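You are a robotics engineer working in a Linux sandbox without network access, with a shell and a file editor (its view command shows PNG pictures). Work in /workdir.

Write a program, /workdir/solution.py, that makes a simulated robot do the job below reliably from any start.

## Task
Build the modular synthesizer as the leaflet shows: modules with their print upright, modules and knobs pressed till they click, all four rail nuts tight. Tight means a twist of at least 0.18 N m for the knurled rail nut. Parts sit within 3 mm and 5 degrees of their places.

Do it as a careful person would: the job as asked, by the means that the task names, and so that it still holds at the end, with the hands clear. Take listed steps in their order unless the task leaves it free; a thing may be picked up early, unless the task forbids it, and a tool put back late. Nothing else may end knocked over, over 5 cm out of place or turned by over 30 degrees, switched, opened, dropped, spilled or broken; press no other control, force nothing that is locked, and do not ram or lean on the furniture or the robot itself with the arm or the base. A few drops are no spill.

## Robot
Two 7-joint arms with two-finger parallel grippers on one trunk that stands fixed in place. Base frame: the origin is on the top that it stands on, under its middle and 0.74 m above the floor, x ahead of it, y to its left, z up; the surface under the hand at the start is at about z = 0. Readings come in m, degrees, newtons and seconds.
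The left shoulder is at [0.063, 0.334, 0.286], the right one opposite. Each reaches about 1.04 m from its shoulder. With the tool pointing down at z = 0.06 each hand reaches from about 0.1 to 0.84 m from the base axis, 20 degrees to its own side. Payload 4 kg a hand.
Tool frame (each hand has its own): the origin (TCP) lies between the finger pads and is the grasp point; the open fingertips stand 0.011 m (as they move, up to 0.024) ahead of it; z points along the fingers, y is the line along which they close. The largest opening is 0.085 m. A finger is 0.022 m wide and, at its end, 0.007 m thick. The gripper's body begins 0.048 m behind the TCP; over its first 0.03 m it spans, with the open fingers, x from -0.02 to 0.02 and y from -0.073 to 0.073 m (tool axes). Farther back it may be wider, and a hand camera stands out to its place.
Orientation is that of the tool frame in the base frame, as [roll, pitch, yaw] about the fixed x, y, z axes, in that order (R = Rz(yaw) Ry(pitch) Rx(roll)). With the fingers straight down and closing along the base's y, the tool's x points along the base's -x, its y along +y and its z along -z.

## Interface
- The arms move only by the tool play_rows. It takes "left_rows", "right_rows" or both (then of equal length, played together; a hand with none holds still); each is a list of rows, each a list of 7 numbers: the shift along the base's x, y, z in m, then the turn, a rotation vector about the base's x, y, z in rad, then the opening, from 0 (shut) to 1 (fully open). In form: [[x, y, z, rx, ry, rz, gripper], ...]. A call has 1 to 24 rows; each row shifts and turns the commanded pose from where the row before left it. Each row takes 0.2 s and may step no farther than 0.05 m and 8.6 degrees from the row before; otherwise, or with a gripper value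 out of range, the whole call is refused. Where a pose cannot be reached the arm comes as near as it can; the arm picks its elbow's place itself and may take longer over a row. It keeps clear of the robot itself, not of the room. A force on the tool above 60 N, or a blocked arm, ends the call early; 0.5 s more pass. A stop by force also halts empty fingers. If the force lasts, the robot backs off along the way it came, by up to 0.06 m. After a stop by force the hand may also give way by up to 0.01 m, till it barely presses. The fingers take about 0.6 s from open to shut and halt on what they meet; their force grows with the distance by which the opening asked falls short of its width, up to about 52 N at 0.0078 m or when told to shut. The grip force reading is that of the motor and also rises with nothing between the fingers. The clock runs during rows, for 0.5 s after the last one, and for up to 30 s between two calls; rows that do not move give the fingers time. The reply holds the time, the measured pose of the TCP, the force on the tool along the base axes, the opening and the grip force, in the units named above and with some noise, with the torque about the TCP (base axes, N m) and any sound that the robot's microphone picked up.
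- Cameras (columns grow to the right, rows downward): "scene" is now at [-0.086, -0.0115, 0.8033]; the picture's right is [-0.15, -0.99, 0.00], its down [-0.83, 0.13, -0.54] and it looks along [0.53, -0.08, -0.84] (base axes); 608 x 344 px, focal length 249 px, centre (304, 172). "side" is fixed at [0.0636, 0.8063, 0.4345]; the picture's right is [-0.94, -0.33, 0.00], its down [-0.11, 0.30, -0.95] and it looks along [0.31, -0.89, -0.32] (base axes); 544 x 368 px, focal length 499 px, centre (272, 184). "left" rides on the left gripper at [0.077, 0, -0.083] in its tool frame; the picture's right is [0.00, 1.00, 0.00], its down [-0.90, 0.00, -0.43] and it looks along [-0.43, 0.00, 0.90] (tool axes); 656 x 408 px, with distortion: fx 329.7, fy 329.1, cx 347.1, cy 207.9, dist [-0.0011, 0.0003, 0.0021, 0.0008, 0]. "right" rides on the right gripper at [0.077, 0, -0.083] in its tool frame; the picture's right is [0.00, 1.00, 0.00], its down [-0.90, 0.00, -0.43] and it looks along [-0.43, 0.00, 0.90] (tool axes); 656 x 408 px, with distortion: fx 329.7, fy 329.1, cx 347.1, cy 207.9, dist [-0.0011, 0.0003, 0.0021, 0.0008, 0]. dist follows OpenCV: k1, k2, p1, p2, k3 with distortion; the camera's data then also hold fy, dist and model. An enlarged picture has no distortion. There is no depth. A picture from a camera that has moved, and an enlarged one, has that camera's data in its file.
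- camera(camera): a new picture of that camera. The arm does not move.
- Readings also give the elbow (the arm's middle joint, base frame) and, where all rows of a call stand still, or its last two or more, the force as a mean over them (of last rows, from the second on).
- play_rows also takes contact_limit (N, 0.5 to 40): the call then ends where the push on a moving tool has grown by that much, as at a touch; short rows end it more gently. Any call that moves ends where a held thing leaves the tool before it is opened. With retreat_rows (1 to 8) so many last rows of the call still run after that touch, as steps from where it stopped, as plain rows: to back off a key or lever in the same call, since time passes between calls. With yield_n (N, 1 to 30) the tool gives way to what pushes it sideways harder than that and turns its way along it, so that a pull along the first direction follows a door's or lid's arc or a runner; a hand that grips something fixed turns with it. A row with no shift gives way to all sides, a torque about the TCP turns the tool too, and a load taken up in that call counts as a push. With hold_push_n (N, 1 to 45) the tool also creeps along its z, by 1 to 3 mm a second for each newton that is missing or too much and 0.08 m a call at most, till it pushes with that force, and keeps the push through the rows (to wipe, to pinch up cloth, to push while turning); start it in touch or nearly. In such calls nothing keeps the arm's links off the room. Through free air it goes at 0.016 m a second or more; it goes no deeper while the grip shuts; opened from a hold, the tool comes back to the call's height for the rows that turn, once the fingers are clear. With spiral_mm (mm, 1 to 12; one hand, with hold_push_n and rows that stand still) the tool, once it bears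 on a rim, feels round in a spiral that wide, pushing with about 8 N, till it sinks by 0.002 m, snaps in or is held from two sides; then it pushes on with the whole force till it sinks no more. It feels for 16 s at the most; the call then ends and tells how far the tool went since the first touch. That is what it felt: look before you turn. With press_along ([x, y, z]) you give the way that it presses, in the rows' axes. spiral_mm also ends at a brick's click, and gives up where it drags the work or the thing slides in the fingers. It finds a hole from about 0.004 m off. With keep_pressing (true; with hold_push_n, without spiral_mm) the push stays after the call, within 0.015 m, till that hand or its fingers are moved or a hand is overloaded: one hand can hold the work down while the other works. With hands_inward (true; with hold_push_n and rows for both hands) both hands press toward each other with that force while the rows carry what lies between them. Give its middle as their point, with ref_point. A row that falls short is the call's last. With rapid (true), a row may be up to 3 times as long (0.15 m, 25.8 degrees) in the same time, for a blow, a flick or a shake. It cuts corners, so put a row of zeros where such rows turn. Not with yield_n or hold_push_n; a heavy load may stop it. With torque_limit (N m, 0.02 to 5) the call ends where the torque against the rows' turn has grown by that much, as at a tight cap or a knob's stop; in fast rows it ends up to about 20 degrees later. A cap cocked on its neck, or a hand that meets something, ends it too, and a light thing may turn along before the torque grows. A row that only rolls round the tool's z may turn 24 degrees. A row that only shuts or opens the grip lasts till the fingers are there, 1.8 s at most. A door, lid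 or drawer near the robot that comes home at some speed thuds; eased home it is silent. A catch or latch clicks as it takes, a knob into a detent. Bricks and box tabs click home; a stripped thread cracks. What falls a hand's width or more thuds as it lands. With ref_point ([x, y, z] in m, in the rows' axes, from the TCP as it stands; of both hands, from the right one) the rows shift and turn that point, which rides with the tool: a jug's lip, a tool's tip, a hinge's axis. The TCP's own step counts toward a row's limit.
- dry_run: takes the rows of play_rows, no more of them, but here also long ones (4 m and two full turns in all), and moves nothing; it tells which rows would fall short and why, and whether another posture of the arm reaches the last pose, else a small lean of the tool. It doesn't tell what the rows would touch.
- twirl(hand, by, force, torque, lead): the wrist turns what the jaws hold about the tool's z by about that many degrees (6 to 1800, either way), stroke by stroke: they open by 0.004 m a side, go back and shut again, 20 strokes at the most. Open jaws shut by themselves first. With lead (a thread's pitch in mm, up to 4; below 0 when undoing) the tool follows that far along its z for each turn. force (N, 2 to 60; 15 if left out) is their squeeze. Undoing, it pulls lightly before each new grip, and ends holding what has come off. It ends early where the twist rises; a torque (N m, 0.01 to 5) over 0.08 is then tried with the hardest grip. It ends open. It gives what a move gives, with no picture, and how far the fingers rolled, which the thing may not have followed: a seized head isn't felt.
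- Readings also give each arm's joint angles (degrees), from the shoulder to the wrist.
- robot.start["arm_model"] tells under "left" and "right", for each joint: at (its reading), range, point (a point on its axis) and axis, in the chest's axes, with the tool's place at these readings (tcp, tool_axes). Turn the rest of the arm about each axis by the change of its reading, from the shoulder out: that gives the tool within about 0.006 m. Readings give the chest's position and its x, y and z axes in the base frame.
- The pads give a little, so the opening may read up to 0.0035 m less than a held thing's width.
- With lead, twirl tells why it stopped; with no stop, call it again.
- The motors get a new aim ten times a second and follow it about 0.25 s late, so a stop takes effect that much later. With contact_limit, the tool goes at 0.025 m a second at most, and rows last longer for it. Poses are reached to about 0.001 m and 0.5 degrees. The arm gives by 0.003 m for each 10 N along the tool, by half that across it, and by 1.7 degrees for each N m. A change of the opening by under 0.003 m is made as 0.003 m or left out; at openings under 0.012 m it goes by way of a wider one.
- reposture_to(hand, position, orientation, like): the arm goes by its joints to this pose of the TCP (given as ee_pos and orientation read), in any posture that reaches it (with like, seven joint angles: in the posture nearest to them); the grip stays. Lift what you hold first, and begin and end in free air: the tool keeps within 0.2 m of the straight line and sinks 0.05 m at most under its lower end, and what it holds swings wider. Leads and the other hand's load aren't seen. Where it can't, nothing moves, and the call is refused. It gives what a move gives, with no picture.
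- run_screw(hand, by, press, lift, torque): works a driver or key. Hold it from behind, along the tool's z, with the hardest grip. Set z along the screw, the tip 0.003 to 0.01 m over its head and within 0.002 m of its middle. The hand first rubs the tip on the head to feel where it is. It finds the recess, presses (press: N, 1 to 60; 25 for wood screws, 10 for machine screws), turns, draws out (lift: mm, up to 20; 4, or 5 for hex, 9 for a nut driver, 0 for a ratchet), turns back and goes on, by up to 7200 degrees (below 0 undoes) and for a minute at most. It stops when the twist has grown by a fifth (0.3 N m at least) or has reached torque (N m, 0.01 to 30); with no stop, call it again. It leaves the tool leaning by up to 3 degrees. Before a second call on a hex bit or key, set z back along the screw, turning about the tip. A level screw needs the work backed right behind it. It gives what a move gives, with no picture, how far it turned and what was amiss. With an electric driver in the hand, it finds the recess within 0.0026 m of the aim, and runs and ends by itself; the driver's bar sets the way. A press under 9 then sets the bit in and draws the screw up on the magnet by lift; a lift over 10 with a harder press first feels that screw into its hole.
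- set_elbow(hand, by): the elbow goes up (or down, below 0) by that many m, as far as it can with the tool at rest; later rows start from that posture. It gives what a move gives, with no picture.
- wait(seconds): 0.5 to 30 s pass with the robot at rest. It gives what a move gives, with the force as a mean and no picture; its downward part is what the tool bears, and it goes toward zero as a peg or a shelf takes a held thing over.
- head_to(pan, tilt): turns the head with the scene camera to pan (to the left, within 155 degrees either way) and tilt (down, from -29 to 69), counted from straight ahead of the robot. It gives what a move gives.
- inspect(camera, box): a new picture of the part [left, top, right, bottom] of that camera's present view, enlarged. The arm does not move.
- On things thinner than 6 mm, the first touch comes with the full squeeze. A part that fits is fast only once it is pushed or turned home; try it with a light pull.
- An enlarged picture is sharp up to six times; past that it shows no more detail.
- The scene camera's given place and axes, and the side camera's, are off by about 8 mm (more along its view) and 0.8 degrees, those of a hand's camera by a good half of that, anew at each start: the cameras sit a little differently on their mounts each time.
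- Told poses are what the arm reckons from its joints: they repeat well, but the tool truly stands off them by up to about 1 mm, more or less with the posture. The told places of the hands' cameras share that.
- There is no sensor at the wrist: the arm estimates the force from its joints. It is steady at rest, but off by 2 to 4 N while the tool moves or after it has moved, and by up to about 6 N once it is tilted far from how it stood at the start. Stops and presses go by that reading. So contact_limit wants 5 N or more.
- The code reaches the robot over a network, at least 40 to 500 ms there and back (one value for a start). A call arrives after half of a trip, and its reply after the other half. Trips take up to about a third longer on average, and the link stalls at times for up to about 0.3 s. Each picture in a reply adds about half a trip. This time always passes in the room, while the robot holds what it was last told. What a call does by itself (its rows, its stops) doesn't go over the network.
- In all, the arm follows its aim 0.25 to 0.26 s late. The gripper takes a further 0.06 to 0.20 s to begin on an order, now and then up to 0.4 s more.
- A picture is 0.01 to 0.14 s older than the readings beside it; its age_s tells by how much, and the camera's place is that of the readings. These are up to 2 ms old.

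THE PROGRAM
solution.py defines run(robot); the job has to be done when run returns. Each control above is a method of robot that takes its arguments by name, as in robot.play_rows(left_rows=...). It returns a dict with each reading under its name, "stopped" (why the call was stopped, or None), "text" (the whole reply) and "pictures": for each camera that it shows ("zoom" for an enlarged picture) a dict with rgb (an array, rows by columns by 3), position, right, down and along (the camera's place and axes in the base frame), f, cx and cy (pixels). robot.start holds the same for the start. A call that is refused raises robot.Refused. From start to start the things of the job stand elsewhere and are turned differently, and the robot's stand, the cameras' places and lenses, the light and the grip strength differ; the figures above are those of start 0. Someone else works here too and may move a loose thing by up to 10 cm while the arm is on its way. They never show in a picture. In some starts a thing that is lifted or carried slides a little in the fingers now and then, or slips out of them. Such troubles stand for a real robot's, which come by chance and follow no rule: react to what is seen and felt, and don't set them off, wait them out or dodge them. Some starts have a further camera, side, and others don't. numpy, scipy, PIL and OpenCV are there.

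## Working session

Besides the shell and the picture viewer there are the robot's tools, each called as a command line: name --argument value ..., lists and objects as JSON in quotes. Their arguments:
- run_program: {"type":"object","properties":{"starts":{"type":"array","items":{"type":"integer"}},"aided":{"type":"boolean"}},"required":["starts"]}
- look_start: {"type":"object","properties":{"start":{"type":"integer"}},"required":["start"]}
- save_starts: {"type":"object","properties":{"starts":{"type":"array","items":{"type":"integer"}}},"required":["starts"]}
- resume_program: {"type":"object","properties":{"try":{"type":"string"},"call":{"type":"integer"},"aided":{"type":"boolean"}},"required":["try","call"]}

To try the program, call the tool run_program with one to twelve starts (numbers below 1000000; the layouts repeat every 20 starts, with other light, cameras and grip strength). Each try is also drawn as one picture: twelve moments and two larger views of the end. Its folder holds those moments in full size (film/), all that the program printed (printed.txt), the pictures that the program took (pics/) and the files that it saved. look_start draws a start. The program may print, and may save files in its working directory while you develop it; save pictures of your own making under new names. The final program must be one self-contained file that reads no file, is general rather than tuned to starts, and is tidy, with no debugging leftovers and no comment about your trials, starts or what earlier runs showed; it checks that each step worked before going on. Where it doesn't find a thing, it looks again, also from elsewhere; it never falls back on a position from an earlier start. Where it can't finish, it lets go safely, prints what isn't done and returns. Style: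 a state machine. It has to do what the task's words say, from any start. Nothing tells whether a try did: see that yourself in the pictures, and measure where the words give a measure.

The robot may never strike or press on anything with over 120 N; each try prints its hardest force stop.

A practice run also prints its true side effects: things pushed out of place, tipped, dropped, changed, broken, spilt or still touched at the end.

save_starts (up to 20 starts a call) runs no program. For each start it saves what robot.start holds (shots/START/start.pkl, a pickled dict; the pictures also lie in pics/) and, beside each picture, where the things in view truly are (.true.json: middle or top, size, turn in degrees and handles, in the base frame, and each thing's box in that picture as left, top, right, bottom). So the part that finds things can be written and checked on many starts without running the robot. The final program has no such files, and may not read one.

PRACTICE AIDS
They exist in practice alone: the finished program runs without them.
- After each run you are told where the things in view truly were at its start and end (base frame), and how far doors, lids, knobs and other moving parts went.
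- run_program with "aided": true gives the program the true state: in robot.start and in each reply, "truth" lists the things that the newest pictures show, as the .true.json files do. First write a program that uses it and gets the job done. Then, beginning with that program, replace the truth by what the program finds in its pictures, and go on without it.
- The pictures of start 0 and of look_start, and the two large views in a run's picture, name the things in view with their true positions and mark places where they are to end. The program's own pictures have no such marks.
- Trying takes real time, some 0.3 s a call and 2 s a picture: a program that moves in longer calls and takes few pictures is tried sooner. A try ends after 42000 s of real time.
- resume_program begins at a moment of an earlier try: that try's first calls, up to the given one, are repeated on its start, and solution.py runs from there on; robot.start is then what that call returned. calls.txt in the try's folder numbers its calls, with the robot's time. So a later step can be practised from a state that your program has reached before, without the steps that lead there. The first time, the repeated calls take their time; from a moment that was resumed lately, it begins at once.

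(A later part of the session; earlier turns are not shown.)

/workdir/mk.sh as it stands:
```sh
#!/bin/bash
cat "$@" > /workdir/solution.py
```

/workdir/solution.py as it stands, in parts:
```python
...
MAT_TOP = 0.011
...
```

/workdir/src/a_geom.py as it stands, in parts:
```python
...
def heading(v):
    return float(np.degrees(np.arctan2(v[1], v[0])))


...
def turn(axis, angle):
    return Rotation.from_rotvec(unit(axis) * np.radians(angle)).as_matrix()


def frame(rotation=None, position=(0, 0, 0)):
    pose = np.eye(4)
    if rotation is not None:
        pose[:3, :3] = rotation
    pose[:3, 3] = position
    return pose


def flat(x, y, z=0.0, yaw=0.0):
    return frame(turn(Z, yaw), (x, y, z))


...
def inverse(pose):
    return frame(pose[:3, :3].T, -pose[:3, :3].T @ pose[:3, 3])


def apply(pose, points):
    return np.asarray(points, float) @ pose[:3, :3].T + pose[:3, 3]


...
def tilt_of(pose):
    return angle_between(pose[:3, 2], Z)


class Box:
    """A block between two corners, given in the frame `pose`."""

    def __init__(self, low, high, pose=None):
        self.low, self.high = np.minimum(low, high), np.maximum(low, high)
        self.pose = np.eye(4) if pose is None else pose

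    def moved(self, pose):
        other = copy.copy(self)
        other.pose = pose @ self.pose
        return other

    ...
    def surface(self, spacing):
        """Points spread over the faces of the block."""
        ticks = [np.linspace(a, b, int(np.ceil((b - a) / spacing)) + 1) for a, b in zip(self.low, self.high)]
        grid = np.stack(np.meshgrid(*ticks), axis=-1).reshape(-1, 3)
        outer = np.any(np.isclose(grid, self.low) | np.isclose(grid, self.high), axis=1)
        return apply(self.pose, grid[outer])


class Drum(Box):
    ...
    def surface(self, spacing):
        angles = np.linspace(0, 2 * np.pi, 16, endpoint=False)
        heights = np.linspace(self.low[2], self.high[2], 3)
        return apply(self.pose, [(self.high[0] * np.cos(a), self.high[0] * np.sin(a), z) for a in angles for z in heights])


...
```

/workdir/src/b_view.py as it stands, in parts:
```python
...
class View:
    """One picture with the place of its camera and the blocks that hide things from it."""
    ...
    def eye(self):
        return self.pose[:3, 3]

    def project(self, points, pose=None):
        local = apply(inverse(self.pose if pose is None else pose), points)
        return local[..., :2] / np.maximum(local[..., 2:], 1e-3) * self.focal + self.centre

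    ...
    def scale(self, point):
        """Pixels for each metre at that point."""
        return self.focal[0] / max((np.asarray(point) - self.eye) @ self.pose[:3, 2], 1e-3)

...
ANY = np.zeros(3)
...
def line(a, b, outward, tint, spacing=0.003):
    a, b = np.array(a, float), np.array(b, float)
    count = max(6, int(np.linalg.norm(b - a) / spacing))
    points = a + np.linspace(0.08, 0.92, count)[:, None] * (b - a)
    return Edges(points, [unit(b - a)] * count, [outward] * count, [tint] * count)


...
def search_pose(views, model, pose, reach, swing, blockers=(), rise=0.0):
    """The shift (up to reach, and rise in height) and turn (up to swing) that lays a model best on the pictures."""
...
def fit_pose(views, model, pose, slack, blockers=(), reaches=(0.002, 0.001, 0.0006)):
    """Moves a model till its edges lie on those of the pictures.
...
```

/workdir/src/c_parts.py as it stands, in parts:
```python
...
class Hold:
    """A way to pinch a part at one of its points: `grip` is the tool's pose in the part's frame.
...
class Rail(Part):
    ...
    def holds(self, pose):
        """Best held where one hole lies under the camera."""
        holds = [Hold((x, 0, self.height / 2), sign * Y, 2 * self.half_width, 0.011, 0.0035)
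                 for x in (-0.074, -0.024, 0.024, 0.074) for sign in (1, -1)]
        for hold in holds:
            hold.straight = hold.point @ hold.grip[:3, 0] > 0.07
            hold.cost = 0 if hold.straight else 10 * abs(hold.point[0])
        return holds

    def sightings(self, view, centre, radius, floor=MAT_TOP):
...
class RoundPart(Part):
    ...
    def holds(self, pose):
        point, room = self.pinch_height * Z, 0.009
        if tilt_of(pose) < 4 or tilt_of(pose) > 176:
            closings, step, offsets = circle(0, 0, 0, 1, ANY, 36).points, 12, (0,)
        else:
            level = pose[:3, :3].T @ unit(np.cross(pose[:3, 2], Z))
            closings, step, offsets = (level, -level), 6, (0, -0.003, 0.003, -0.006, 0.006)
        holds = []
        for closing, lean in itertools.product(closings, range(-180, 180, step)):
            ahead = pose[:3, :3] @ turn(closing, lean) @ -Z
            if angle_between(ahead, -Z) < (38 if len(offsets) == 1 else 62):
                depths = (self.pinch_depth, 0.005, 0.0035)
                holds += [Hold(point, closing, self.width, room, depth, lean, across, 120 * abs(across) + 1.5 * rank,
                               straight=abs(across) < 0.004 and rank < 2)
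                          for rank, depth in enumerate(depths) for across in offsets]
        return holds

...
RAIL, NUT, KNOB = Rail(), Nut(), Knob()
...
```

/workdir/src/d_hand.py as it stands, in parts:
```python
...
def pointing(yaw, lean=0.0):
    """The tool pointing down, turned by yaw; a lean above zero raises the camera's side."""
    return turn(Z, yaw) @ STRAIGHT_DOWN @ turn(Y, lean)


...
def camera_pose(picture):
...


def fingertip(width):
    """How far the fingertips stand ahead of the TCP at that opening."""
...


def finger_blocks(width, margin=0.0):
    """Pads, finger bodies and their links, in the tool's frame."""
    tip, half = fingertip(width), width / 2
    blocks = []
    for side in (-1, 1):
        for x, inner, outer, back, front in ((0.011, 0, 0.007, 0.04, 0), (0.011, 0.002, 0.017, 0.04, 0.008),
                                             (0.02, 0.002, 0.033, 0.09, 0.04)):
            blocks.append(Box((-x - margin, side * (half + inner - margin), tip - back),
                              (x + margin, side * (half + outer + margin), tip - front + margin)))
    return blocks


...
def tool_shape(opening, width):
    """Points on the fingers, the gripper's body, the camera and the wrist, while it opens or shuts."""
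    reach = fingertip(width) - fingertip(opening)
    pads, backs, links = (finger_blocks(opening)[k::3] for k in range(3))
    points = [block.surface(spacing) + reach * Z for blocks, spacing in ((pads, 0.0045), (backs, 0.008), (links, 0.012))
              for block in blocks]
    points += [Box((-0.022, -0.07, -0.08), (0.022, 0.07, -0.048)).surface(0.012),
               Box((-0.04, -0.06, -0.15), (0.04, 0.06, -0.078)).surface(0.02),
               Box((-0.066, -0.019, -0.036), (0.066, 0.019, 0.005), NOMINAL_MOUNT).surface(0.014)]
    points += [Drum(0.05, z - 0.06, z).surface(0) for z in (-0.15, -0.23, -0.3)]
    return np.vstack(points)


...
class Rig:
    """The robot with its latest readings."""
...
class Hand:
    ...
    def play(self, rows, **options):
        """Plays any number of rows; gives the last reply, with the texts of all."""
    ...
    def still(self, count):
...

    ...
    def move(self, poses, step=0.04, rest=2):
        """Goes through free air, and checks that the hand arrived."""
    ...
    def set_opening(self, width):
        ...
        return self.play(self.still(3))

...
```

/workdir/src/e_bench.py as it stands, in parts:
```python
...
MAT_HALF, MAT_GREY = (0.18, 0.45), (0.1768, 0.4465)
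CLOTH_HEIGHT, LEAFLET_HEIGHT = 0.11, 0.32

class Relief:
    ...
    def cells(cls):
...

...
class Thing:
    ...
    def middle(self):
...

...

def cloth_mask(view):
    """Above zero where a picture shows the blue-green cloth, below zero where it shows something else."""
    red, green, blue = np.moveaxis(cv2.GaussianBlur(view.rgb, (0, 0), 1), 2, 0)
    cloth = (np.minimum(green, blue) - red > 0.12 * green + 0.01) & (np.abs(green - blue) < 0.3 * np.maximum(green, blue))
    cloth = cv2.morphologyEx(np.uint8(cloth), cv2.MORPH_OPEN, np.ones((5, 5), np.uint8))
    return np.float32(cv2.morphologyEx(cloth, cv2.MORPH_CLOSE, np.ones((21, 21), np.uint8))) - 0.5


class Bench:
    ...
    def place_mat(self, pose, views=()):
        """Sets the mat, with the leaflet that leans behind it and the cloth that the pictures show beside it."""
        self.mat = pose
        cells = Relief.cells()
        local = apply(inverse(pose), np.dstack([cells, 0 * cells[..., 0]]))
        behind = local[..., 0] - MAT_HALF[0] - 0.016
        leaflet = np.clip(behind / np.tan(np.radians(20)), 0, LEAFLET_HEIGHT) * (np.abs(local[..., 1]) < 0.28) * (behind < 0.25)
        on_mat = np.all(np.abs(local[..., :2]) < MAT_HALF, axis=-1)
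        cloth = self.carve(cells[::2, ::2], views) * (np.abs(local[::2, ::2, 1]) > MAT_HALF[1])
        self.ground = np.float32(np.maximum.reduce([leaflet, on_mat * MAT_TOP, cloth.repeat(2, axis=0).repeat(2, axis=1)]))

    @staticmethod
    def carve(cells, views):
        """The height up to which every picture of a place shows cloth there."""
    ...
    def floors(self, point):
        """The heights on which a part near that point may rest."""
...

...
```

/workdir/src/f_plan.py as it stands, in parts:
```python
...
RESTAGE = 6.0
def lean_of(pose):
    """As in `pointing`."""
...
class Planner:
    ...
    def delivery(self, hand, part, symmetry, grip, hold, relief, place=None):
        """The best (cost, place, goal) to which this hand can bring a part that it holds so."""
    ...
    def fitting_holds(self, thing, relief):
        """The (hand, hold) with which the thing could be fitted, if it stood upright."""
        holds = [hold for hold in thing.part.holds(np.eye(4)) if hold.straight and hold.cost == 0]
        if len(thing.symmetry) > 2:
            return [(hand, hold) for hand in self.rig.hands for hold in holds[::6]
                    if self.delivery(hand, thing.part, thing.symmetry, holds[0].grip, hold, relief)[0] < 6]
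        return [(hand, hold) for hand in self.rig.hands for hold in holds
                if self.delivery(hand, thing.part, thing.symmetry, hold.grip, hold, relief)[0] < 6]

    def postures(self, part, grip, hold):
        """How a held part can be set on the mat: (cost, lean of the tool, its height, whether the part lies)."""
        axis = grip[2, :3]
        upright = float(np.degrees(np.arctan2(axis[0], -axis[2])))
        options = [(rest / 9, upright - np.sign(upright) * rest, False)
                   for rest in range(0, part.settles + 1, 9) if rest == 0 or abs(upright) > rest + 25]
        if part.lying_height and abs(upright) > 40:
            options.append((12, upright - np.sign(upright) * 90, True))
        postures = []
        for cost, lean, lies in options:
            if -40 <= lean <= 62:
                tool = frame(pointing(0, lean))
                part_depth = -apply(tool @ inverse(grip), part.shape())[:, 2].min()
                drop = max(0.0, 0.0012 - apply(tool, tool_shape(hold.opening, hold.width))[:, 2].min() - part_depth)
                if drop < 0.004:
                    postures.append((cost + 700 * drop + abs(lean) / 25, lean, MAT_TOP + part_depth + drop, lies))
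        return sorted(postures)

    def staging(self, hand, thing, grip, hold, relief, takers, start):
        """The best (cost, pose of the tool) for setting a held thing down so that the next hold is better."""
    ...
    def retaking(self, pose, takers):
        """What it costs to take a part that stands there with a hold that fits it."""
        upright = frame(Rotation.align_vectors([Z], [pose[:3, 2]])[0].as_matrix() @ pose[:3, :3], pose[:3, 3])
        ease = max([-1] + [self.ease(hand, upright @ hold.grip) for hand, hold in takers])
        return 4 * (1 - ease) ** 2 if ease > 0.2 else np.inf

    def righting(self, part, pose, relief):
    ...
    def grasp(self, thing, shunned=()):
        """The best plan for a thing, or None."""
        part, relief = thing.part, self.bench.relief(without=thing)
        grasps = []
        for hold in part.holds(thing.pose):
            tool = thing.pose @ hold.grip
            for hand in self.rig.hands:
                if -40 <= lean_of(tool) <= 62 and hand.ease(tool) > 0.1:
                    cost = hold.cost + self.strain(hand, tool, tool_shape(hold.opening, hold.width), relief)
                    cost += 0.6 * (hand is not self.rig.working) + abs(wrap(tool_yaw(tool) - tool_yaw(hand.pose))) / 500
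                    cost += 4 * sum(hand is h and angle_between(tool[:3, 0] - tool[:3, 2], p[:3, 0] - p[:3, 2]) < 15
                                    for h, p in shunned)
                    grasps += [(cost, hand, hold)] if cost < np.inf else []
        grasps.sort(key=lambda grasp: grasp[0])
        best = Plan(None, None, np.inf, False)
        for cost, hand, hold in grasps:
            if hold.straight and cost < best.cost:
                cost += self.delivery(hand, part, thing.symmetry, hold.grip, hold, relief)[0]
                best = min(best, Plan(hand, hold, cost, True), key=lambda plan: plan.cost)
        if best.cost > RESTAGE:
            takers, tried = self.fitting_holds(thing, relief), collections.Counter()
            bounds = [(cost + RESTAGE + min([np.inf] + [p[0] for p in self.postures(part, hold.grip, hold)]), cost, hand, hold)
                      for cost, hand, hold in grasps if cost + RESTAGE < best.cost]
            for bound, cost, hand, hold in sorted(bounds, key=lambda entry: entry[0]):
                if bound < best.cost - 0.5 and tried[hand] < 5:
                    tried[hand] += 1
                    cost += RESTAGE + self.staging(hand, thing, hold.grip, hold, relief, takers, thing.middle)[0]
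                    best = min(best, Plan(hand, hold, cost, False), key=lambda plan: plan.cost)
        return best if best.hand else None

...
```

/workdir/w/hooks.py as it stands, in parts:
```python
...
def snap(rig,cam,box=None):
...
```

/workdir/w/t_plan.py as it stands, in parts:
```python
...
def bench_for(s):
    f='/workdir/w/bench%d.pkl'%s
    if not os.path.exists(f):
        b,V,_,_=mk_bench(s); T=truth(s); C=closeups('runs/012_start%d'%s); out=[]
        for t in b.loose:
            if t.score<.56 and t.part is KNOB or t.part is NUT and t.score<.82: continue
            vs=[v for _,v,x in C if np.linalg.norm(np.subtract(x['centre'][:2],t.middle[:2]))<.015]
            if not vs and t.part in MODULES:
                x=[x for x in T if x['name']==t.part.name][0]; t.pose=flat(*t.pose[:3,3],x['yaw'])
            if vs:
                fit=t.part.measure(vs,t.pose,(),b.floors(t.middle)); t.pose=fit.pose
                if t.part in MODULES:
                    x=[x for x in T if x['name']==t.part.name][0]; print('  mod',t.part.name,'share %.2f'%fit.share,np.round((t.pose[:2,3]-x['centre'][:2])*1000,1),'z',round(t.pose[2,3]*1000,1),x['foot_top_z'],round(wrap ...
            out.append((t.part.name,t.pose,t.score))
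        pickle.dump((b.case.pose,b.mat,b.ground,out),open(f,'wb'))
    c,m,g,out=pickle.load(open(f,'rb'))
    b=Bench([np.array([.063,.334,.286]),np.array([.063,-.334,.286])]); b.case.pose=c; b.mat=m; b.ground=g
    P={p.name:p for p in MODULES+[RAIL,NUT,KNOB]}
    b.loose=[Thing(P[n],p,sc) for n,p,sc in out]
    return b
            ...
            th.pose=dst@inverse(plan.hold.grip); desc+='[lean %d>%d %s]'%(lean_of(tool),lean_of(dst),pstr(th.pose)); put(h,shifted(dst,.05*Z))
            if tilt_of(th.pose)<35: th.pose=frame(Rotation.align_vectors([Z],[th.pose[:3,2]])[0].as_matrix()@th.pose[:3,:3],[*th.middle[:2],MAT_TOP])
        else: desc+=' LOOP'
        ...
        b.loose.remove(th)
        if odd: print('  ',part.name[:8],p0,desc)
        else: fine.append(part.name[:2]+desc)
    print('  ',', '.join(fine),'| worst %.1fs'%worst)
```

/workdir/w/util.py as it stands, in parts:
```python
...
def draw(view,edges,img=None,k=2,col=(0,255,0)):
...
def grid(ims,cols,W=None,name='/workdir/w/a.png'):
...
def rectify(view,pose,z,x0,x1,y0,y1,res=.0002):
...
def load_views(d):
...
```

```bash
cd /workdir && cat > w/x1.py <<'EOF'
def run(robot):
    rig=Rig(robot); h=rig.left; p=robot.start['pictures']['side']; v=View(p,camera_pose(p))
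    P=v.eye+0.5*v.pose[:3,2]; P[2]=0.40; yaw=heading(v.pose[:3,2])+360
    pose=frame(pointing(yaw),P); h.move([pose],rest=3); out=[]
    for w in (0.0,0.026,0.035):
        h.set_opening(w); h.play(h.still(3))
        c=h.pose[:3,3]+Z*0.045; u=v.project(c); r=0.085*v.scale(c)
        q=snap(rig,'side',[float(u[0]-1.45*r),float(u[1]-r),float(u[0]+1.45*r),float(u[1]+r)]); out.append((q,h.pose,h.width))
    h.move([frame(pointing(yaw-90),P)],rest=3); c=h.pose[:3,3]+Z*0.07; u=v.project(c); r=0.11*v.scale(c)
    q=snap(rig,'side',[float(u[0]-1.45*r),float(u[1]-r),float(u[0]+1.45*r),float(u[1]+r)]); out.append((q,h.pose,h.width))
    _pk.dump(out,open('side.pkl','wb'))
EOF
./mk.sh src/[a-z]_*.py w/hooks.py w/x1.py
```

```text
(no output)
```

run_program --starts '[0]' --aided true

```text
start 0: the program crashed; ended at 13 s after 5 calls; force stops 0; side effects: none; picture: runs/013_start0/film.png
truly, at the start (base frame, m): module case middle [0.35, -0.15, 0.046], turned -90.0 degrees; clamp rail middle [0.475, -0.15, 0.017], turned -91.0 degrees; clamp rail middle [0.525, -0.15, 0.017], turned -89.0 degrees; oscillator module middle [0.507, 0.086, 0.035], turned -24.0 degrees; wobbler module middle [0.342, 0.27, 0.035], turned 24.0 degrees; filter module middle [0.482, 0.277, 0.035], turned -138.0 degrees; envelope module middle [0.485, -0.385, 0.035], turned -90.0 degrees; output module middle [0.32, 0.085, 0.035], turned -90.0 degrees; knurled rail nut middle [0.439, -0.452, 0.019], turned -172.0 degrees; knurled rail nut middle [0.457, -0.563, 0.019], turned -95.0 degrees; knurled rail nut middle [0.585, -0.505, 0.019], turned 157.0 degrees; knurled rail nut middle [0.552, -0.576, 0.019], turned 161.0 degrees; module knob middle [0.22, -0.375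, 0.009], turned -24.0 degrees; module knob middle [0.332, -0.591, 0.02], turned -1.0 degrees; module knob middle [0.398, -0.458, 0.02], turned 122.0 degrees; module knob middle [0.22, -0.537, 0.009], turned -175.0 degrees
truly, at the end (base frame, m): module case middle [0.35, -0.15, 0.046], turned -90.0 degrees; clamp rail middle [0.475, -0.15, 0.017], turned -91.0 degrees; clamp rail middle [0.525, -0.15, 0.017], turned -89.0 degrees; oscillator module middle [0.507, 0.086, 0.035], turned -24.0 degrees; wobbler module middle [0.342, 0.27, 0.035], turned 24.0 degrees; filter module middle [0.482, 0.277, 0.035], turned -138.0 degrees; envelope module middle [0.485, -0.385, 0.035], turned -90.0 degrees; output module middle [0.32, 0.085, 0.035], turned -90.0 degrees; knurled rail nut middle [0.439, -0.452, 0.019], turned -172.0 degrees; knurled rail nut middle [0.457, -0.563, 0.019], turned -95.0 degrees; knurled rail nut middle [0.585, -0.505, 0.019], turned 157.0 degrees; knurled rail nut middle [0.552, -0.576, 0.019], turned 161.0 degrees; module knob middle [0.22, -0.375, 0.009], turned -24.0 degrees; module knob middle [0.332, -0.591, 0.02], turned -1.0 degrees; module knob middle [0.398, -0.458, 0.02], turned 122.0 degrees; module knob middle [0.22, -0.537, 0.009], turned -175.0 degrees
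Traceback (most recent call last):
  File "solution.py", line 940, in call
    reply = getattr(self.robot, control)(**arguments)
Refused: -92.74226887406324 is not a number from 0 to 368

The above exception was the direct cause of the following exception:

Traceback (most recent call last):
  File "solution.py", line 1660, in run
    q=snap(rig,'side',[float(u[0]-1.45*r),float(u[1]-r),float(u[0]+1.45*r),float(u[1]+r)]); out.append((q,h.pose,h.width))
  File "solution.py", line 1629, in snap
    p=rig.call('inspect',camera=cam,box=box)['pictures']['zoom'] if box else rig.call('camera',camera=cam)['pictures'][cam]
      ~~~~~~~~^^^^^^^^^^^^^^^^^^^^^^^^^^^^^^
  File "solution.py", line 1594, in _logged
    try: r=_call(self,control,**a)
           ~~~~~^^^^^^^^^^^^^^^^^^
  File "solution.py", line 942, in call
    raise Trouble(f"{control} was refused: {refusal}") from refusal
<run_path>.Trouble: inspect was refused: -92.74226887406324 is not a number from 0 to 368
```

```bash
cd /workdir && sed -i 's/P=v.eye+0.5\*v.pose\[:3,2\]; P\[2\]=0.40/P=np.array([0.36,0.2,0.2])/; s/yaw=heading(v.pose\[:3,2\])+360/yaw=heading(P-v.eye)+180/' w/x1.py && ./mk.sh src/[a-z]_*.py w/hooks.py w/x1.py
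```

```text
(no output)
```

run_program --starts '[0]' --aided true

```text
start 0: the program ran to its end; ended at 18 s after 12 calls; force stops 0; side effects: none; picture: runs/014_start0/film.png
truly, at the start (base frame, m): module case middle [0.35, -0.15, 0.046], turned -90.0 degrees; clamp rail middle [0.475, -0.15, 0.017], turned -91.0 degrees; clamp rail middle [0.525, -0.15, 0.017], turned -89.0 degrees; oscillator module middle [0.507, 0.086, 0.035], turned -24.0 degrees; wobbler module middle [0.342, 0.27, 0.035], turned 24.0 degrees; filter module middle [0.482, 0.277, 0.035], turned -138.0 degrees; envelope module middle [0.485, -0.385, 0.035], turned -90.0 degrees; output module middle [0.32, 0.085, 0.035], turned -90.0 degrees; knurled rail nut middle [0.439, -0.452, 0.019], turned -172.0 degrees; knurled rail nut middle [0.457, -0.563, 0.019], turned -95.0 degrees; knurled rail nut middle [0.585, -0.505, 0.019], turned 157.0 degrees; knurled rail nut middle [0.552, -0.576, 0.019], turned 161.0 degrees; module knob middle [0.22, -0.375, 0.009], turned -24.0 degrees; module knob middle [0.332, -0.591, 0.02], turned -1.0 degrees; module knob middle [0.398, -0.458, 0.02], turned 122.0 degrees; module knob middle [0.22, -0.537, 0.009], turned -175.0 degrees
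truly, at the end (base frame, m): module case middle [0.35, -0.15, 0.046], turned -90.0 degrees; clamp rail middle [0.475, -0.15, 0.017], turned -91.0 degrees; clamp rail middle [0.525, -0.15, 0.017], turned -89.0 degrees; oscillator module middle [0.507, 0.086, 0.035], turned -24.0 degrees; wobbler module middle [0.342, 0.27, 0.035], turned 24.0 degrees; filter module middle [0.482, 0.277, 0.035], turned -138.0 degrees; envelope module middle [0.485, -0.385, 0.035], turned -90.0 degrees; output module middle [0.32, 0.085, 0.035], turned -90.0 degrees; knurled rail nut middle [0.439, -0.452, 0.019], turned -172.0 degrees; knurled rail nut middle [0.457, -0.563, 0.019], turned -95.0 degrees; knurled rail nut middle [0.585, -0.505, 0.019], turned 157.0 degrees; knurled rail nut middle [0.552, -0.576, 0.019], turned 161.0 degrees; module knob middle [0.22, -0.375, 0.009], turned -24.0 degrees; module knob middle [0.332, -0.591, 0.02], turned -1.0 degrees; module knob middle [0.398, -0.458, 0.02], turned 122.0 degrees; module knob middle [0.22, -0.537, 0.009], turned -175.0 degrees
```

```bash
cd /workdir && cat > w/t_prof.py <<'EOF'
exec(open('/workdir/w/util.py').read())
out=pickle.load(open('runs/014_start0/side.pkl','rb')); ims=[]
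for i,(q,pose,w) in enumerate(out):
    v=View(q,camera_pose(q))
    # plane of the tool: y-z (first three), x-z (last)
    if i<3: F=pose@frame(np.array([Y,-Z,-X]).T,(0,0,fingertip(w)))
    else: F=pose@frame(np.array([X,-Z,Y]).T,(0,0,fingertip(w)))
    im=rectify(v,F,0,-.09,.09 if i<3 else .13,-.02,.13,.0003); ims.append(im); print(w)
grid(ims,2)
EOF
python w/t_prof.py
```

```text
0.0
0.0259
0.0347
0.0347
```

View /workdir/w/a.png

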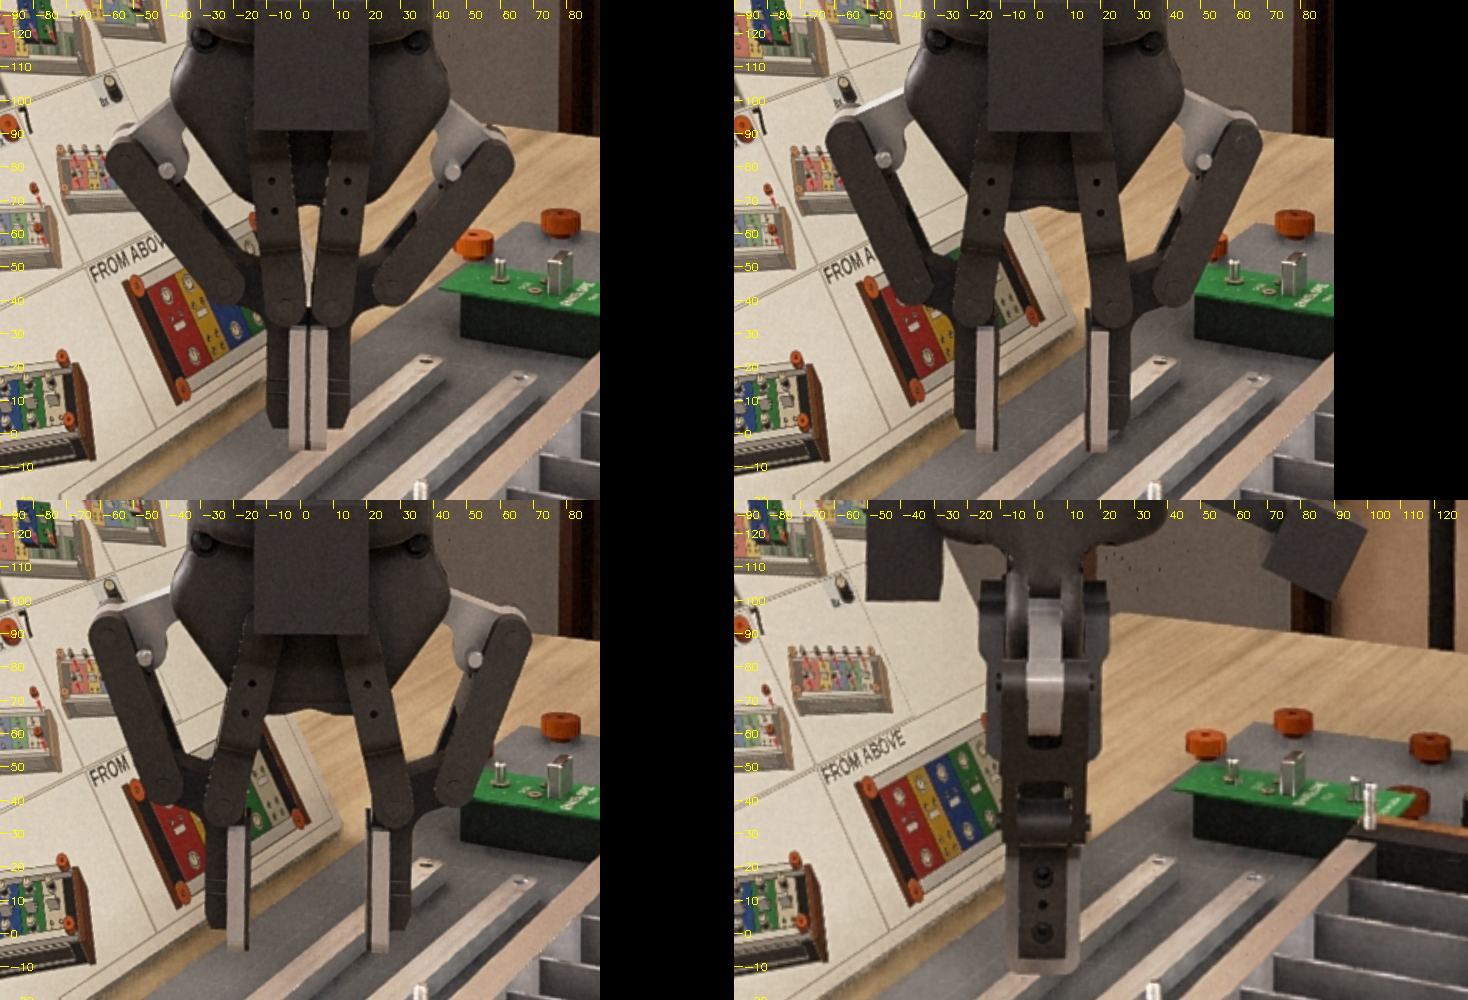

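```bash
cd /workdir && cat > w/t_leaf.py <<'EOF'
_n=__name__; __name__='x'
exec(open('/workdir/w/t_bench.py').read())
def leaflet_edges(eye):
    up=turn(Y,20)@Z*0.2
    return line(0.21*Y,0.21*Y+up,Y,ANY,0.005)+line(-0.21*Y,-0.21*Y+up,-Y,ANY,0.005)+line(-0.21*Y,0.21*Y,-X,ANY,0.01)
ims=[]
for s in (21,23,28,30,32,29):
    d='runs/012_start%d'%s; V=[v for v in load_views(d).values() if v.tag=='survey']
    c,m,g,out=pickle.load(open('/workdir/w/bench%d.pkl'%s,'rb'))
    p0=m@flat(.2,0,-MAT_TOP)
    p=search_pose(V,leaflet_edges,p0,0.08,0)
    f=fit_pose(V,leaflet_edges,p,(.01,.01,0,0,6,2),(),(.006,.004,.002))
    print(s,np.round((inverse(m)@f.pose)[:3,3]*1000),np.round(Rotation.from_matrix(f.pose[:3,:3]).as_rotvec(degrees=True),1),round(f.share,2))
    for v in (V[2],V[4]): ims.append(draw(v,leaflet_edges(0).moved(f.pose),k=1))
grid(ims,4,450)
EOF
python w/t_leaf.py
```

```text
21 [199.  -1. -11.] [-0.   7.7  0. ] 0.79
23 [200.   0. -11.] [0.  5.5 0.1] 1.0
28 [198.   0. -11.] [ 0.   7.8 -0.1] 0.75
30 [127. -24. -11.] [-0.   1.7  0.7] 0.32
32 [200.   6. -11.] [ 0.  -2.1  0.7] 0.52
29 [126. -35. -11.] [-0.  -0.3  0.4] 0.37
```

View /workdir/w/a.png

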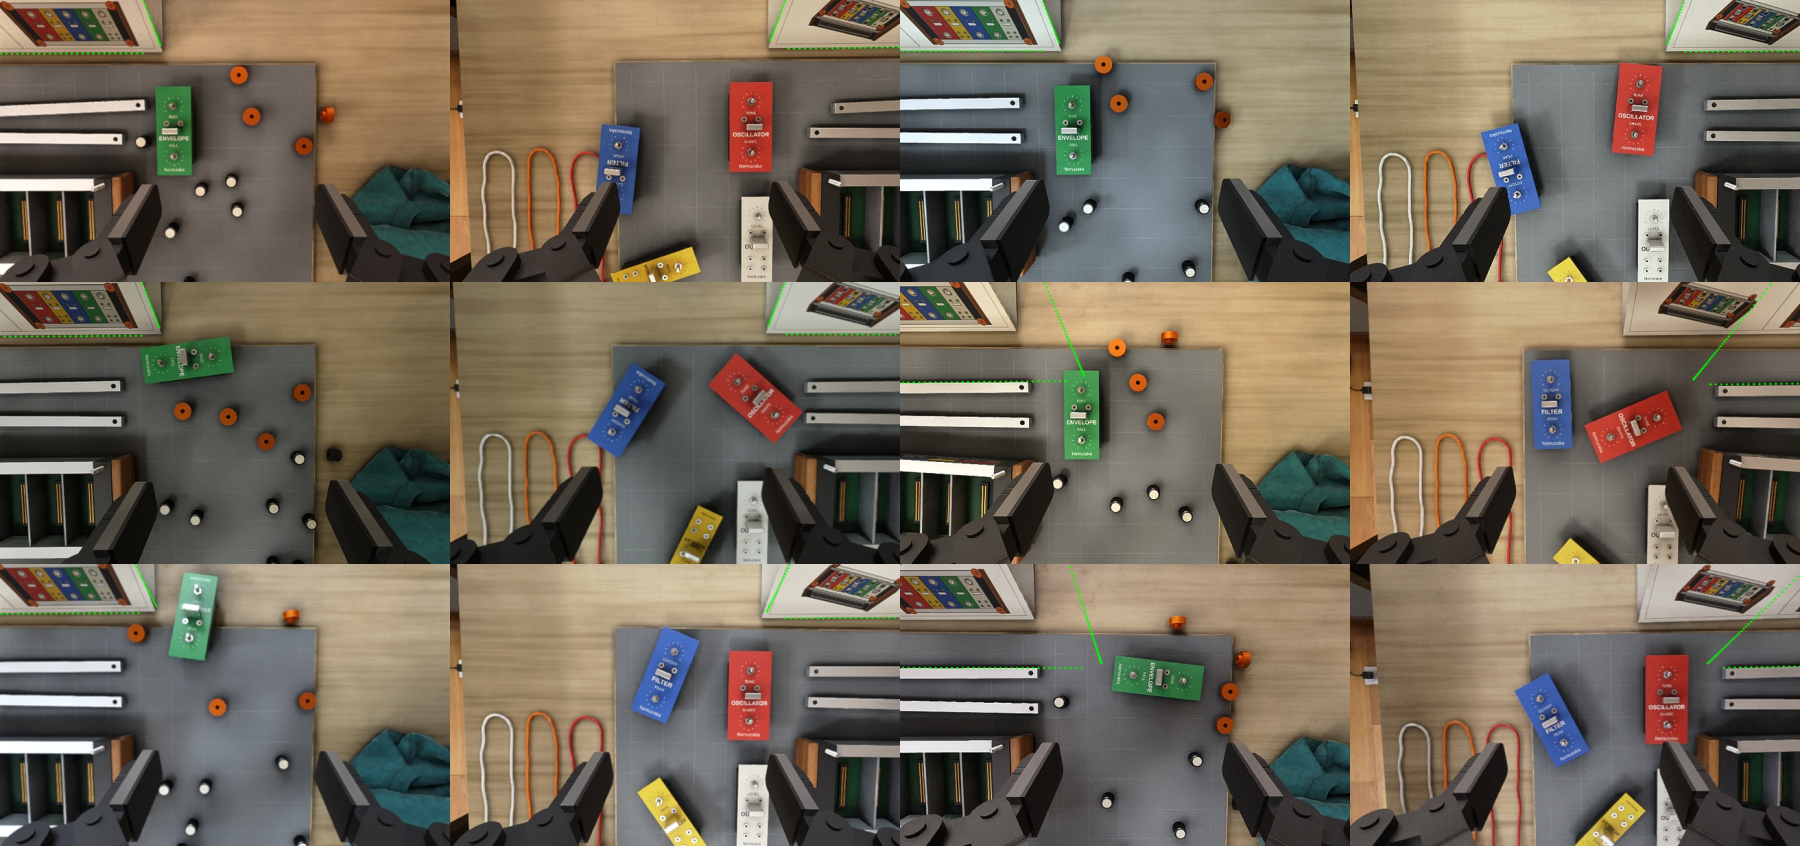

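```bash
cd /workdir && python - <<'EOF'
import re
def sub(f,a,b,n=1):
    s=open(f).read(); assert s.count(a)>=1,(f,a); open(f,'w').write(s.replace(a,b) if n==0 else s.replace(a,b,n))
sub('src/d_hand.py',"""((0.011, 0, 0.007, 0.04, 0), (0.011, 0.002, 0.017, 0.04, 0.008),
                                             (0.02, 0.002, 0.033, 0.09, 0.04))""","""((0.011, 0, 0.007, 0.04, 0), (0.009, 0.002, 0.0135, 0.043, 0.006),
                                             (0.018, 0.002, 0.031, 0.09, 0.043))""")
sub('src/d_hand.py',"""    points += [Box((-0.022, -0.07, -0.08), (0.022, 0.07, -0.048)).surface(0.012),
""","""    flare = 0.0445 + 0.3 * opening
    points += [Box((-0.015, -flare, -0.05), (0.015, flare, -0.036)).surface(0.012),
               Box((-0.022, -0.07, -0.08), (0.022, 0.07, -0.05)).surface(0.012),
""")
sub('src/c_parts.py',"""        holds = [Hold((x, 0, self.height / 2), sign * Y, 2 * self.half_width, 0.011, 0.0035)
                 for x in (-0.074, -0.024, 0.024, 0.074) for sign in (1, -1)]
        for hold in holds:
            hold.straight = hold.point @ hold.grip[:3, 0] > 0.07
            hold.cost = 0 if hold.straight else 10 * abs(hold.point[0])
        return holds
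""","""        holds = []
        for x, sign, (room, depth, cost) in itertools.product((-0.074, -0.024, 0.024, 0.074), (1, -1),
                                                              ((0.011, 0.0035, 0), (0.007, 0.0015, 3))):
            hold = Hold((x, 0, self.height / 2), sign * Y, 2 * self.half_width, room, depth, cost=cost)
            hold.straight = hold.point @ hold.grip[:3, 0] > 0.07
            hold.cost += 0 if hold.straight else 10 * abs(x)
            holds.append(hold)
        return holds
""")
sub('src/e_bench.py',"CLOTH_HEIGHT, LEAFLET_HEIGHT = 0.11, 0.32","CLOTH_HEIGHT = 0.11\nLEAFLET_HALF, LEAFLET_HEIGHT, LEAFLET_LEAN, LEAFLET_GAP = 0.21, 0.3, 26, 0.02")
sub('src/e_bench.py','''def cloth_mask(view):''','''def leaflet_edges(eye):
    end, up = LEAFLET_HALF * Y, 0.2 * turn(Y, LEAFLET_LEAN) @ Z
    return line(end, end + up, Y, ANY, 0.005) + line(-end, up - end, -Y, ANY, 0.005) + line(-end, end, -X, ANY, 0.02)


def cloth_mask(view):''')
sub('src/e_bench.py','''        behind = local[..., 0] - MAT_HALF[0] - 0.016
        leaflet = np.clip(behind / np.tan(np.radians(20)), 0, LEAFLET_HEIGHT) * (np.abs(local[..., 1]) < 0.28) * (behind < 0.25)
        on_mat = np.all(np.abs(local[..., :2]) < MAT_HALF, axis=-1)
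        cloth = self.carve(cells[::2, ::2], views) * (np.abs(local[::2, ::2, 1]) > MAT_HALF[1])
        self.ground = np.float32(np.maximum.reduce([leaflet, on_mat * MAT_TOP, cloth.repeat(2, axis=0).repeat(2, axis=1)]))
''','''        middle, half = self.leaflet_span(views)
        behind = local[..., 0] - MAT_HALF[0] - LEAFLET_GAP + 0.004
        leaflet = np.clip(behind / np.tan(np.radians(LEAFLET_LEAN - 3)), 0, LEAFLET_HEIGHT)
        leaflet *= (np.abs(local[..., 1] - middle) < half) & (behind < 0.25)
        mat = MAT_TOP * np.all(np.abs(local[..., :2]) < MAT_HALF, axis=-1)
        cloth = self.carve(cells[::2, ::2], views) * (np.abs(local[::2, ::2, 1]) > MAT_HALF[1])
        self.ground = np.float32(np.maximum.reduce([leaflet, mat, cloth.repeat(2, axis=0).repeat(2, axis=1)]))

    def leaflet_span(self, views):
        """The leaflet's middle along the mat and half its width, with more room where it does not show well."""
        guesses = [self.mat @ flat(MAT_HALF[0] + LEAFLET_GAP, y, -MAT_TOP) for y in np.arange(-0.12, 0.121, 0.015)]
        fit = max((fit_pose(views, leaflet_edges, guess, (0.003, 0.01, 0, 0, 1, 1), (), (0.01, 0.005, 0.003))
                   for guess in guesses), key=lambda fit: fit.share)
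        if fit.share < 0.55:
            return 0.0, LEAFLET_HALF + 0.08
        return apply(inverse(self.mat), fit.pose[:3, 3])[1], LEAFLET_HALF + 0.005
''')
sub('src/f_plan.py','''        """The (hand, hold) with which the thing could be fitted, if it stood upright."""
        holds = [hold for hold in thing.part.holds(np.eye(4)) if hold.straight and hold.cost == 0]
        if len(thing.symmetry) > 2:
            return [(hand, hold) for hand in self.rig.hands for hold in holds[::6]
                    if self.delivery(hand, thing.part, thing.symmetry, holds[0].grip, hold, relief)[0] < 6]
        return [(hand, hold) for hand in self.rig.hands for hold in holds
                if self.delivery(hand, thing.part, thing.symmetry, hold.grip, hold, relief)[0] < 6]
''','''        """Each (cost, hand, hold) with which the thing could be fitted if it stood upright, the best first."""
        holds = [hold for hold in thing.part.holds(np.eye(4)) if hold.straight and hold.cost == 0]
        takers = [(self.delivery(hand, thing.part, thing.symmetry, hold.grip, hold, relief)[0], hand, hold)
                  for hand in self.rig.hands for hold in holds[::6 if len(thing.symmetry) > 2 else 1]]
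        return sorted((taker for taker in takers if taker[0] < np.inf), key=lambda taker: taker[0])
''')
sub('src/f_plan.py','''        """What it costs to take a part that stands there with a hold that fits it."""
        upright = frame(Rotation.align_vectors([Z], [pose[:3, 2]])[0].as_matrix() @ pose[:3, :3], pose[:3, 3])
        ease = max([-1] + [self.ease(hand, upright @ hold.grip) for hand, hold in takers])
        return 4 * (1 - ease) ** 2 if ease > 0.2 else np.inf
''','''        """How much more than the least it costs to take a part that stands there and to fit it."""
        best, pose = np.inf, upright(pose)
        for cost, hand, hold in takers:
            if cost - takers[0][0] < best and (ease := self.ease(hand, pose @ hold.grip)) > 0.2:
                best = min(best, cost - takers[0][0] + 4 * (1 - ease) ** 2)
        return best
''')
sub('src/f_plan.py','''        axis = grip[2, :3]
        upright = float(np.degrees(np.arctan2(axis[0], -axis[2])))
        options = [(rest / 9, upright - np.sign(upright) * rest, False)
                   for rest in range(0, part.settles + 1, 9) if rest == 0 or abs(upright) > rest + 25]
        if part.lying_height and abs(upright) > 40:
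            options.append((12, upright - np.sign(upright) * 90, True))
''','''        standing = lean_of(grip)
        options = [(rest / 9, standing - np.sign(standing) * rest, False)
                   for rest in range(0, part.settles + 1, 9) if rest == 0 or abs(standing) > rest + 25]
        if part.lying_height and abs(standing) > 40:
            options.append((12, standing - np.sign(standing) * 90, True))
''')
sub('src/f_plan.py','''            takers, tried = self.fitting_holds(thing, relief), collections.Counter()
            bounds = [(cost + RESTAGE + min([np.inf] + [p[0] for p in self.postures(part, hold.grip, hold)]), cost, hand, hold)
                      for cost, hand, hold in grasps if cost + RESTAGE < best.cost]
''','''            takers, tried = self.fitting_holds(thing, relief), collections.Counter()
            more = RESTAGE + min([np.inf] + [taker[0] for taker in takers])
            bounds = [(cost + more + min([np.inf] + [p[0] for p in self.postures(part, hold.grip, hold)]), cost, hand, hold)
                      for cost, hand, hold in grasps if cost + more < best.cost]
''')
sub('src/f_plan.py',"cost += RESTAGE + self.staging(","cost += more + self.staging(")
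sub('src/a_geom.py','''class Box:''','''def upright(pose):
    """The pose, tipped by the shortest way till its z points up."""
    return frame(turn(np.cross(pose[:3, 2], Z), tilt_of(pose)) @ pose[:3, :3], pose[:3, 3])


class Box:''')
sub('w/t_plan.py',"th.pose=frame(Rotation.align_vectors([Z],[th.pose[:3,2]])[0].as_matrix()@th.pose[:3,:3],[*th.middle[:2],MAT_TOP])","th.pose=frame(upright(th.pose)[:3,:3],[*th.middle[:2],MAT_TOP])")
sub('w/t_plan.py',"            out.append((t.part.name","            elif t.part in (NUT,KNOB): t.pose[2,3]=MAT_TOP if MAT_TOP in b.floors(t.middle) and np.all(np.abs(apply(inverse(b.mat),t.middle)[:2])<MAT_HALF) else 0\n            out.append((t.part.name")
sub('w/t_plan.py',"print('  mod'","0 and print('  mod'")
sub('w/t_plan.py',"if odd: print(","if 'NO' in desc or 'LOOP' in desc or desc.count('[')>1: print(")
sub('w/t_plan.py',"fine.append(part.name[:2]+desc)","fine.append(part.name[:2]+re.sub(r' \\(.*\\]',']',desc).replace('lean ',''))")
EOF
rm w/bench*.pkl; export OMP_NUM_THREADS=1 OPENBLAS_NUM_THREADS=1; (python w/t_plan.py 21 22 23 24 25 > w/o1.txt 2>&1 &  python w/t_plan.py 26 28 29 30 32 > w/o2.txt 2>&1; wait); cat w/o1.txt w/o2.txt | grep -v none
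```

```text
== 21
   rail nut (0.51,-0.56,0.012)y-176 t90  r21.8[lean 11>12 (0.54,-0.51,0.024)y180 t90] r12.8[lean -12>59 (0.54,-0.52,0.013)y-179 t17] r0.8
   os l0.7, wo r3.5, fi l0.6, en r0.6, ou r0.0, cl r1.2, cl r0.5, ra r0.3, ra r0.3, ra r0.1, kn r1.6, kn r1.2, kn r0.9, kn r1.0, kn l4.6, kn r13.8[24>24] r3.0, kn r13.2[-24>-24] r3.2, kn r23.1[-24>-24] r3.0 | worst 7.6s
== 22
   knob (0.41,-0.61,0.000)y0 t0  NOPLAN
   knob (0.21,-0.56,0.009)y87 t91  r17.4[lean 61>-29 (0.34,-0.55,0.014)y104 t0] r7.2[lean 0>0 (0.34,-0.55,0.011)y105 t0] r7.1[lean 0>0 (0.34,-0.55,0.011)y105 t0] r7.1[lean 0>0 (0.34,-0.55,0.011)y105 t0] r7.1[lean 0>0 (0.34,-0.55,0.011)y105 t0] LOOP
   os l0.7, wo l0.2, fi l0.1, en r0.7, ou r0.0, cl r0.5, cl r0.5, ra r0.3, ra r0.3, ra r0.1, kn r0.8, kn r3.1, kn r1.3, kn r20.6[-36>-36] r0.9, kn r8.6[-12>-12] r1.1, kn r10.4[-12>-12] r1.2 | worst 4.5s
== 23
   knob (0.26,-0.26,0.011)y0 t0  r9.6[lean -12>-12 (0.28,-0.23,0.011)y-105 t0] r8.3[lean -12>-12 (0.28,-0.23,0.011)y-105 t0] r8.3[lean -12>-12 (0.28,-0.23,0.011)y-105 t0] r8.3[lean -12>-12 (0.28,-0.23,0.011)y-105 t0] r8.3[lean -12>-12 (0.28,-0.23,0.011)y-105 t0] LOOP
   knob (0.36,-0.28,0.011)y0 t0  r8.2[lean -12>-12 (0.36,-0.25,0.011)y-124 t0] l7.9[lean 0>0 (0.36,-0.25,0.011)y-119 t0] l7.2[lean 0>0 (0.36,-0.25,0.011)y-119 t0] l7.2[lean 0>0 (0.36,-0.25,0.011)y-119 t0] l7.2[lean 0>0 (0.36,-0.25,0.011)y-119 t0] LOOP
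   os l0.7, wo l8.5[-19>-19] l0.3, fi l0.0, en l0.0, ou l0.5, cl l0.6, cl l1.1, ra r1.0, ra r0.3, ra r16.3[-8>-12] l0.7, ra r2.9, kn l1.0, kn l1.0, kn l0.9, kn l0.8, kn l0.8, kn l14.9[-4>57] l0.9 | worst 2.7s
== 24
   knob (0.36,-0.51,0.000)y0 t0  NOPLAN
   os l0.7, wo l11.7[-19>-29] r1.1, fi l0.7, en r0.6, ou r0.3, cl r0.5, cl r0.5, ra r0.3, ra r0.2, ra r0.3, ra r0.1, kn r1.0, kn r1.2, kn l4.5, kn l1.2, kn l4.1, kn r12.4[-22>-24] l1.5, kn r19.2[-36>-36] r3.2 | worst 4.3s
== 25
   knob (0.20,-0.54,0.000)y0 t0  r9.4[lean 12>12 (0.32,-0.53,0.011)y80 t0] r7.7[lean 0>0 (0.34,-0.53,0.011)y90 t0] r1.7
   os l0.7, wo l0.5, fi l0.2, en r0.7, ou r0.0, cl r0.5, cl r0.5, ra r13.6[2>53] r0.3, ra r0.3, ra r0.1, ra r1.9, kn r3.1, kn r8.5[12>12] r0.9, kn r13.1[35>36] r0.7, kn r21.0[-23>-23] r1.0, kn r8.5[12>12] r1.2, kn r9.9[-12>-12] r1.3 | worst 3.9s
== 26
   knob (0.38,-0.68,0.011)y0 t0  r8.1[lean 0>0 (0.38,-0.67,0.011)y-65 t0] r7.2[lean 0>0 (0.38,-0.67,0.011)y-65 t0] r7.2[lean 0>0 (0.38,-0.67,0.011)y-65 t0] r7.2[lean 0>0 (0.38,-0.67,0.011)y-65 t0] r7.2[lean 0>0 (0.38,-0.67,0.011)y-65 t0] LOOP
   os r0.7, wo r0.1, fi r0.2, en r0.0, ou r0.0, cl r0.9, cl r0.5, ra r0.2, ra r0.3, ra r0.1, ra r1.5, kn r0.9, kn r0.7, kn r0.8, kn r2.3, kn r1.8 | worst 0.8s
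== 28
   knob (0.36,-0.42,0.011)y0 t0  r8.9[lean 0>0 (0.39,-0.42,0.011)y20 t0] r7.6[lean 0>0 (0.39,-0.42,0.011)y20 t0] r7.6[lean 0>0 (0.39,-0.42,0.011)y20 t0] r7.6[lean 0>0 (0.39,-0.42,0.011)y20 t0] r7.6[lean 0>0 (0.39,-0.42,0.011)y20 t0] LOOP
   knob (0.26,-0.44,0.011)y0 t0  NOPLAN
   knob (0.37,-0.47,0.009)y172 t89  NOPLAN
   os l0.8, wo l9.1[29>29] l0.1, fi l0.1, en r0.7, ou r0.4, cl r0.5, cl r0.5, ra r0.7, ra r0.3, ra r0.3, ra r0.2, kn l1.4, kn l2.1, kn r9.3[-12>-12] l1.7, kn r13.6[-36>-36] l1.5, kn r14.1[-36>-36] l1.3 | worst 5.4s
== 29
   os l0.7, wo l0.1, fi l0.1, en r0.7, ou r0.0, cl r3.7, cl r0.5, ra r15.5[-13>59] r0.3, ra r12.8[-10>60] r0.2, ra r0.1, ra r1.0, kn r0.9, kn r1.6, kn r2.3, kn r1.4, kn r8.7[-12>-12] r1.3, kn r9.1[0>0] r1.1, kn r16.4[23>23] r3.2 | worst 3.0s
== 30
   os l0.6, wo l10.4[-19>-19] l0.5, fi l0.0, en l0.0, ou l9.3[-9>-9] l0.3, cl l0.5, cl l0.5, ra r0.9, ra r0.4, ra r0.4, ra r14.5[-12>59] r2.1, kn l1.5, kn l0.8, kn l1.4, kn r9.1[-12>-12] l1.9, kn l8.6, kn r14.0[-23>-23] l3.4, kn l6.3 | worst 1.0s
== 32
   os l0.7, wo l0.5, fi l0.1, en r0.8, ou r0.0, cl r1.2, cl r0.5, ra r0.3, ra r0.6, ra r14.1[-13>59] r0.1, ra r2.0, kn r2.3, kn r3.1, kn r3.4, kn r8.5[-12>-12] r1.2, kn r11.1[24>24] r1.1, kn r9.0[12>12] r1.2, kn r12.2[0>0] r0.9 | worst 3.9s
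```

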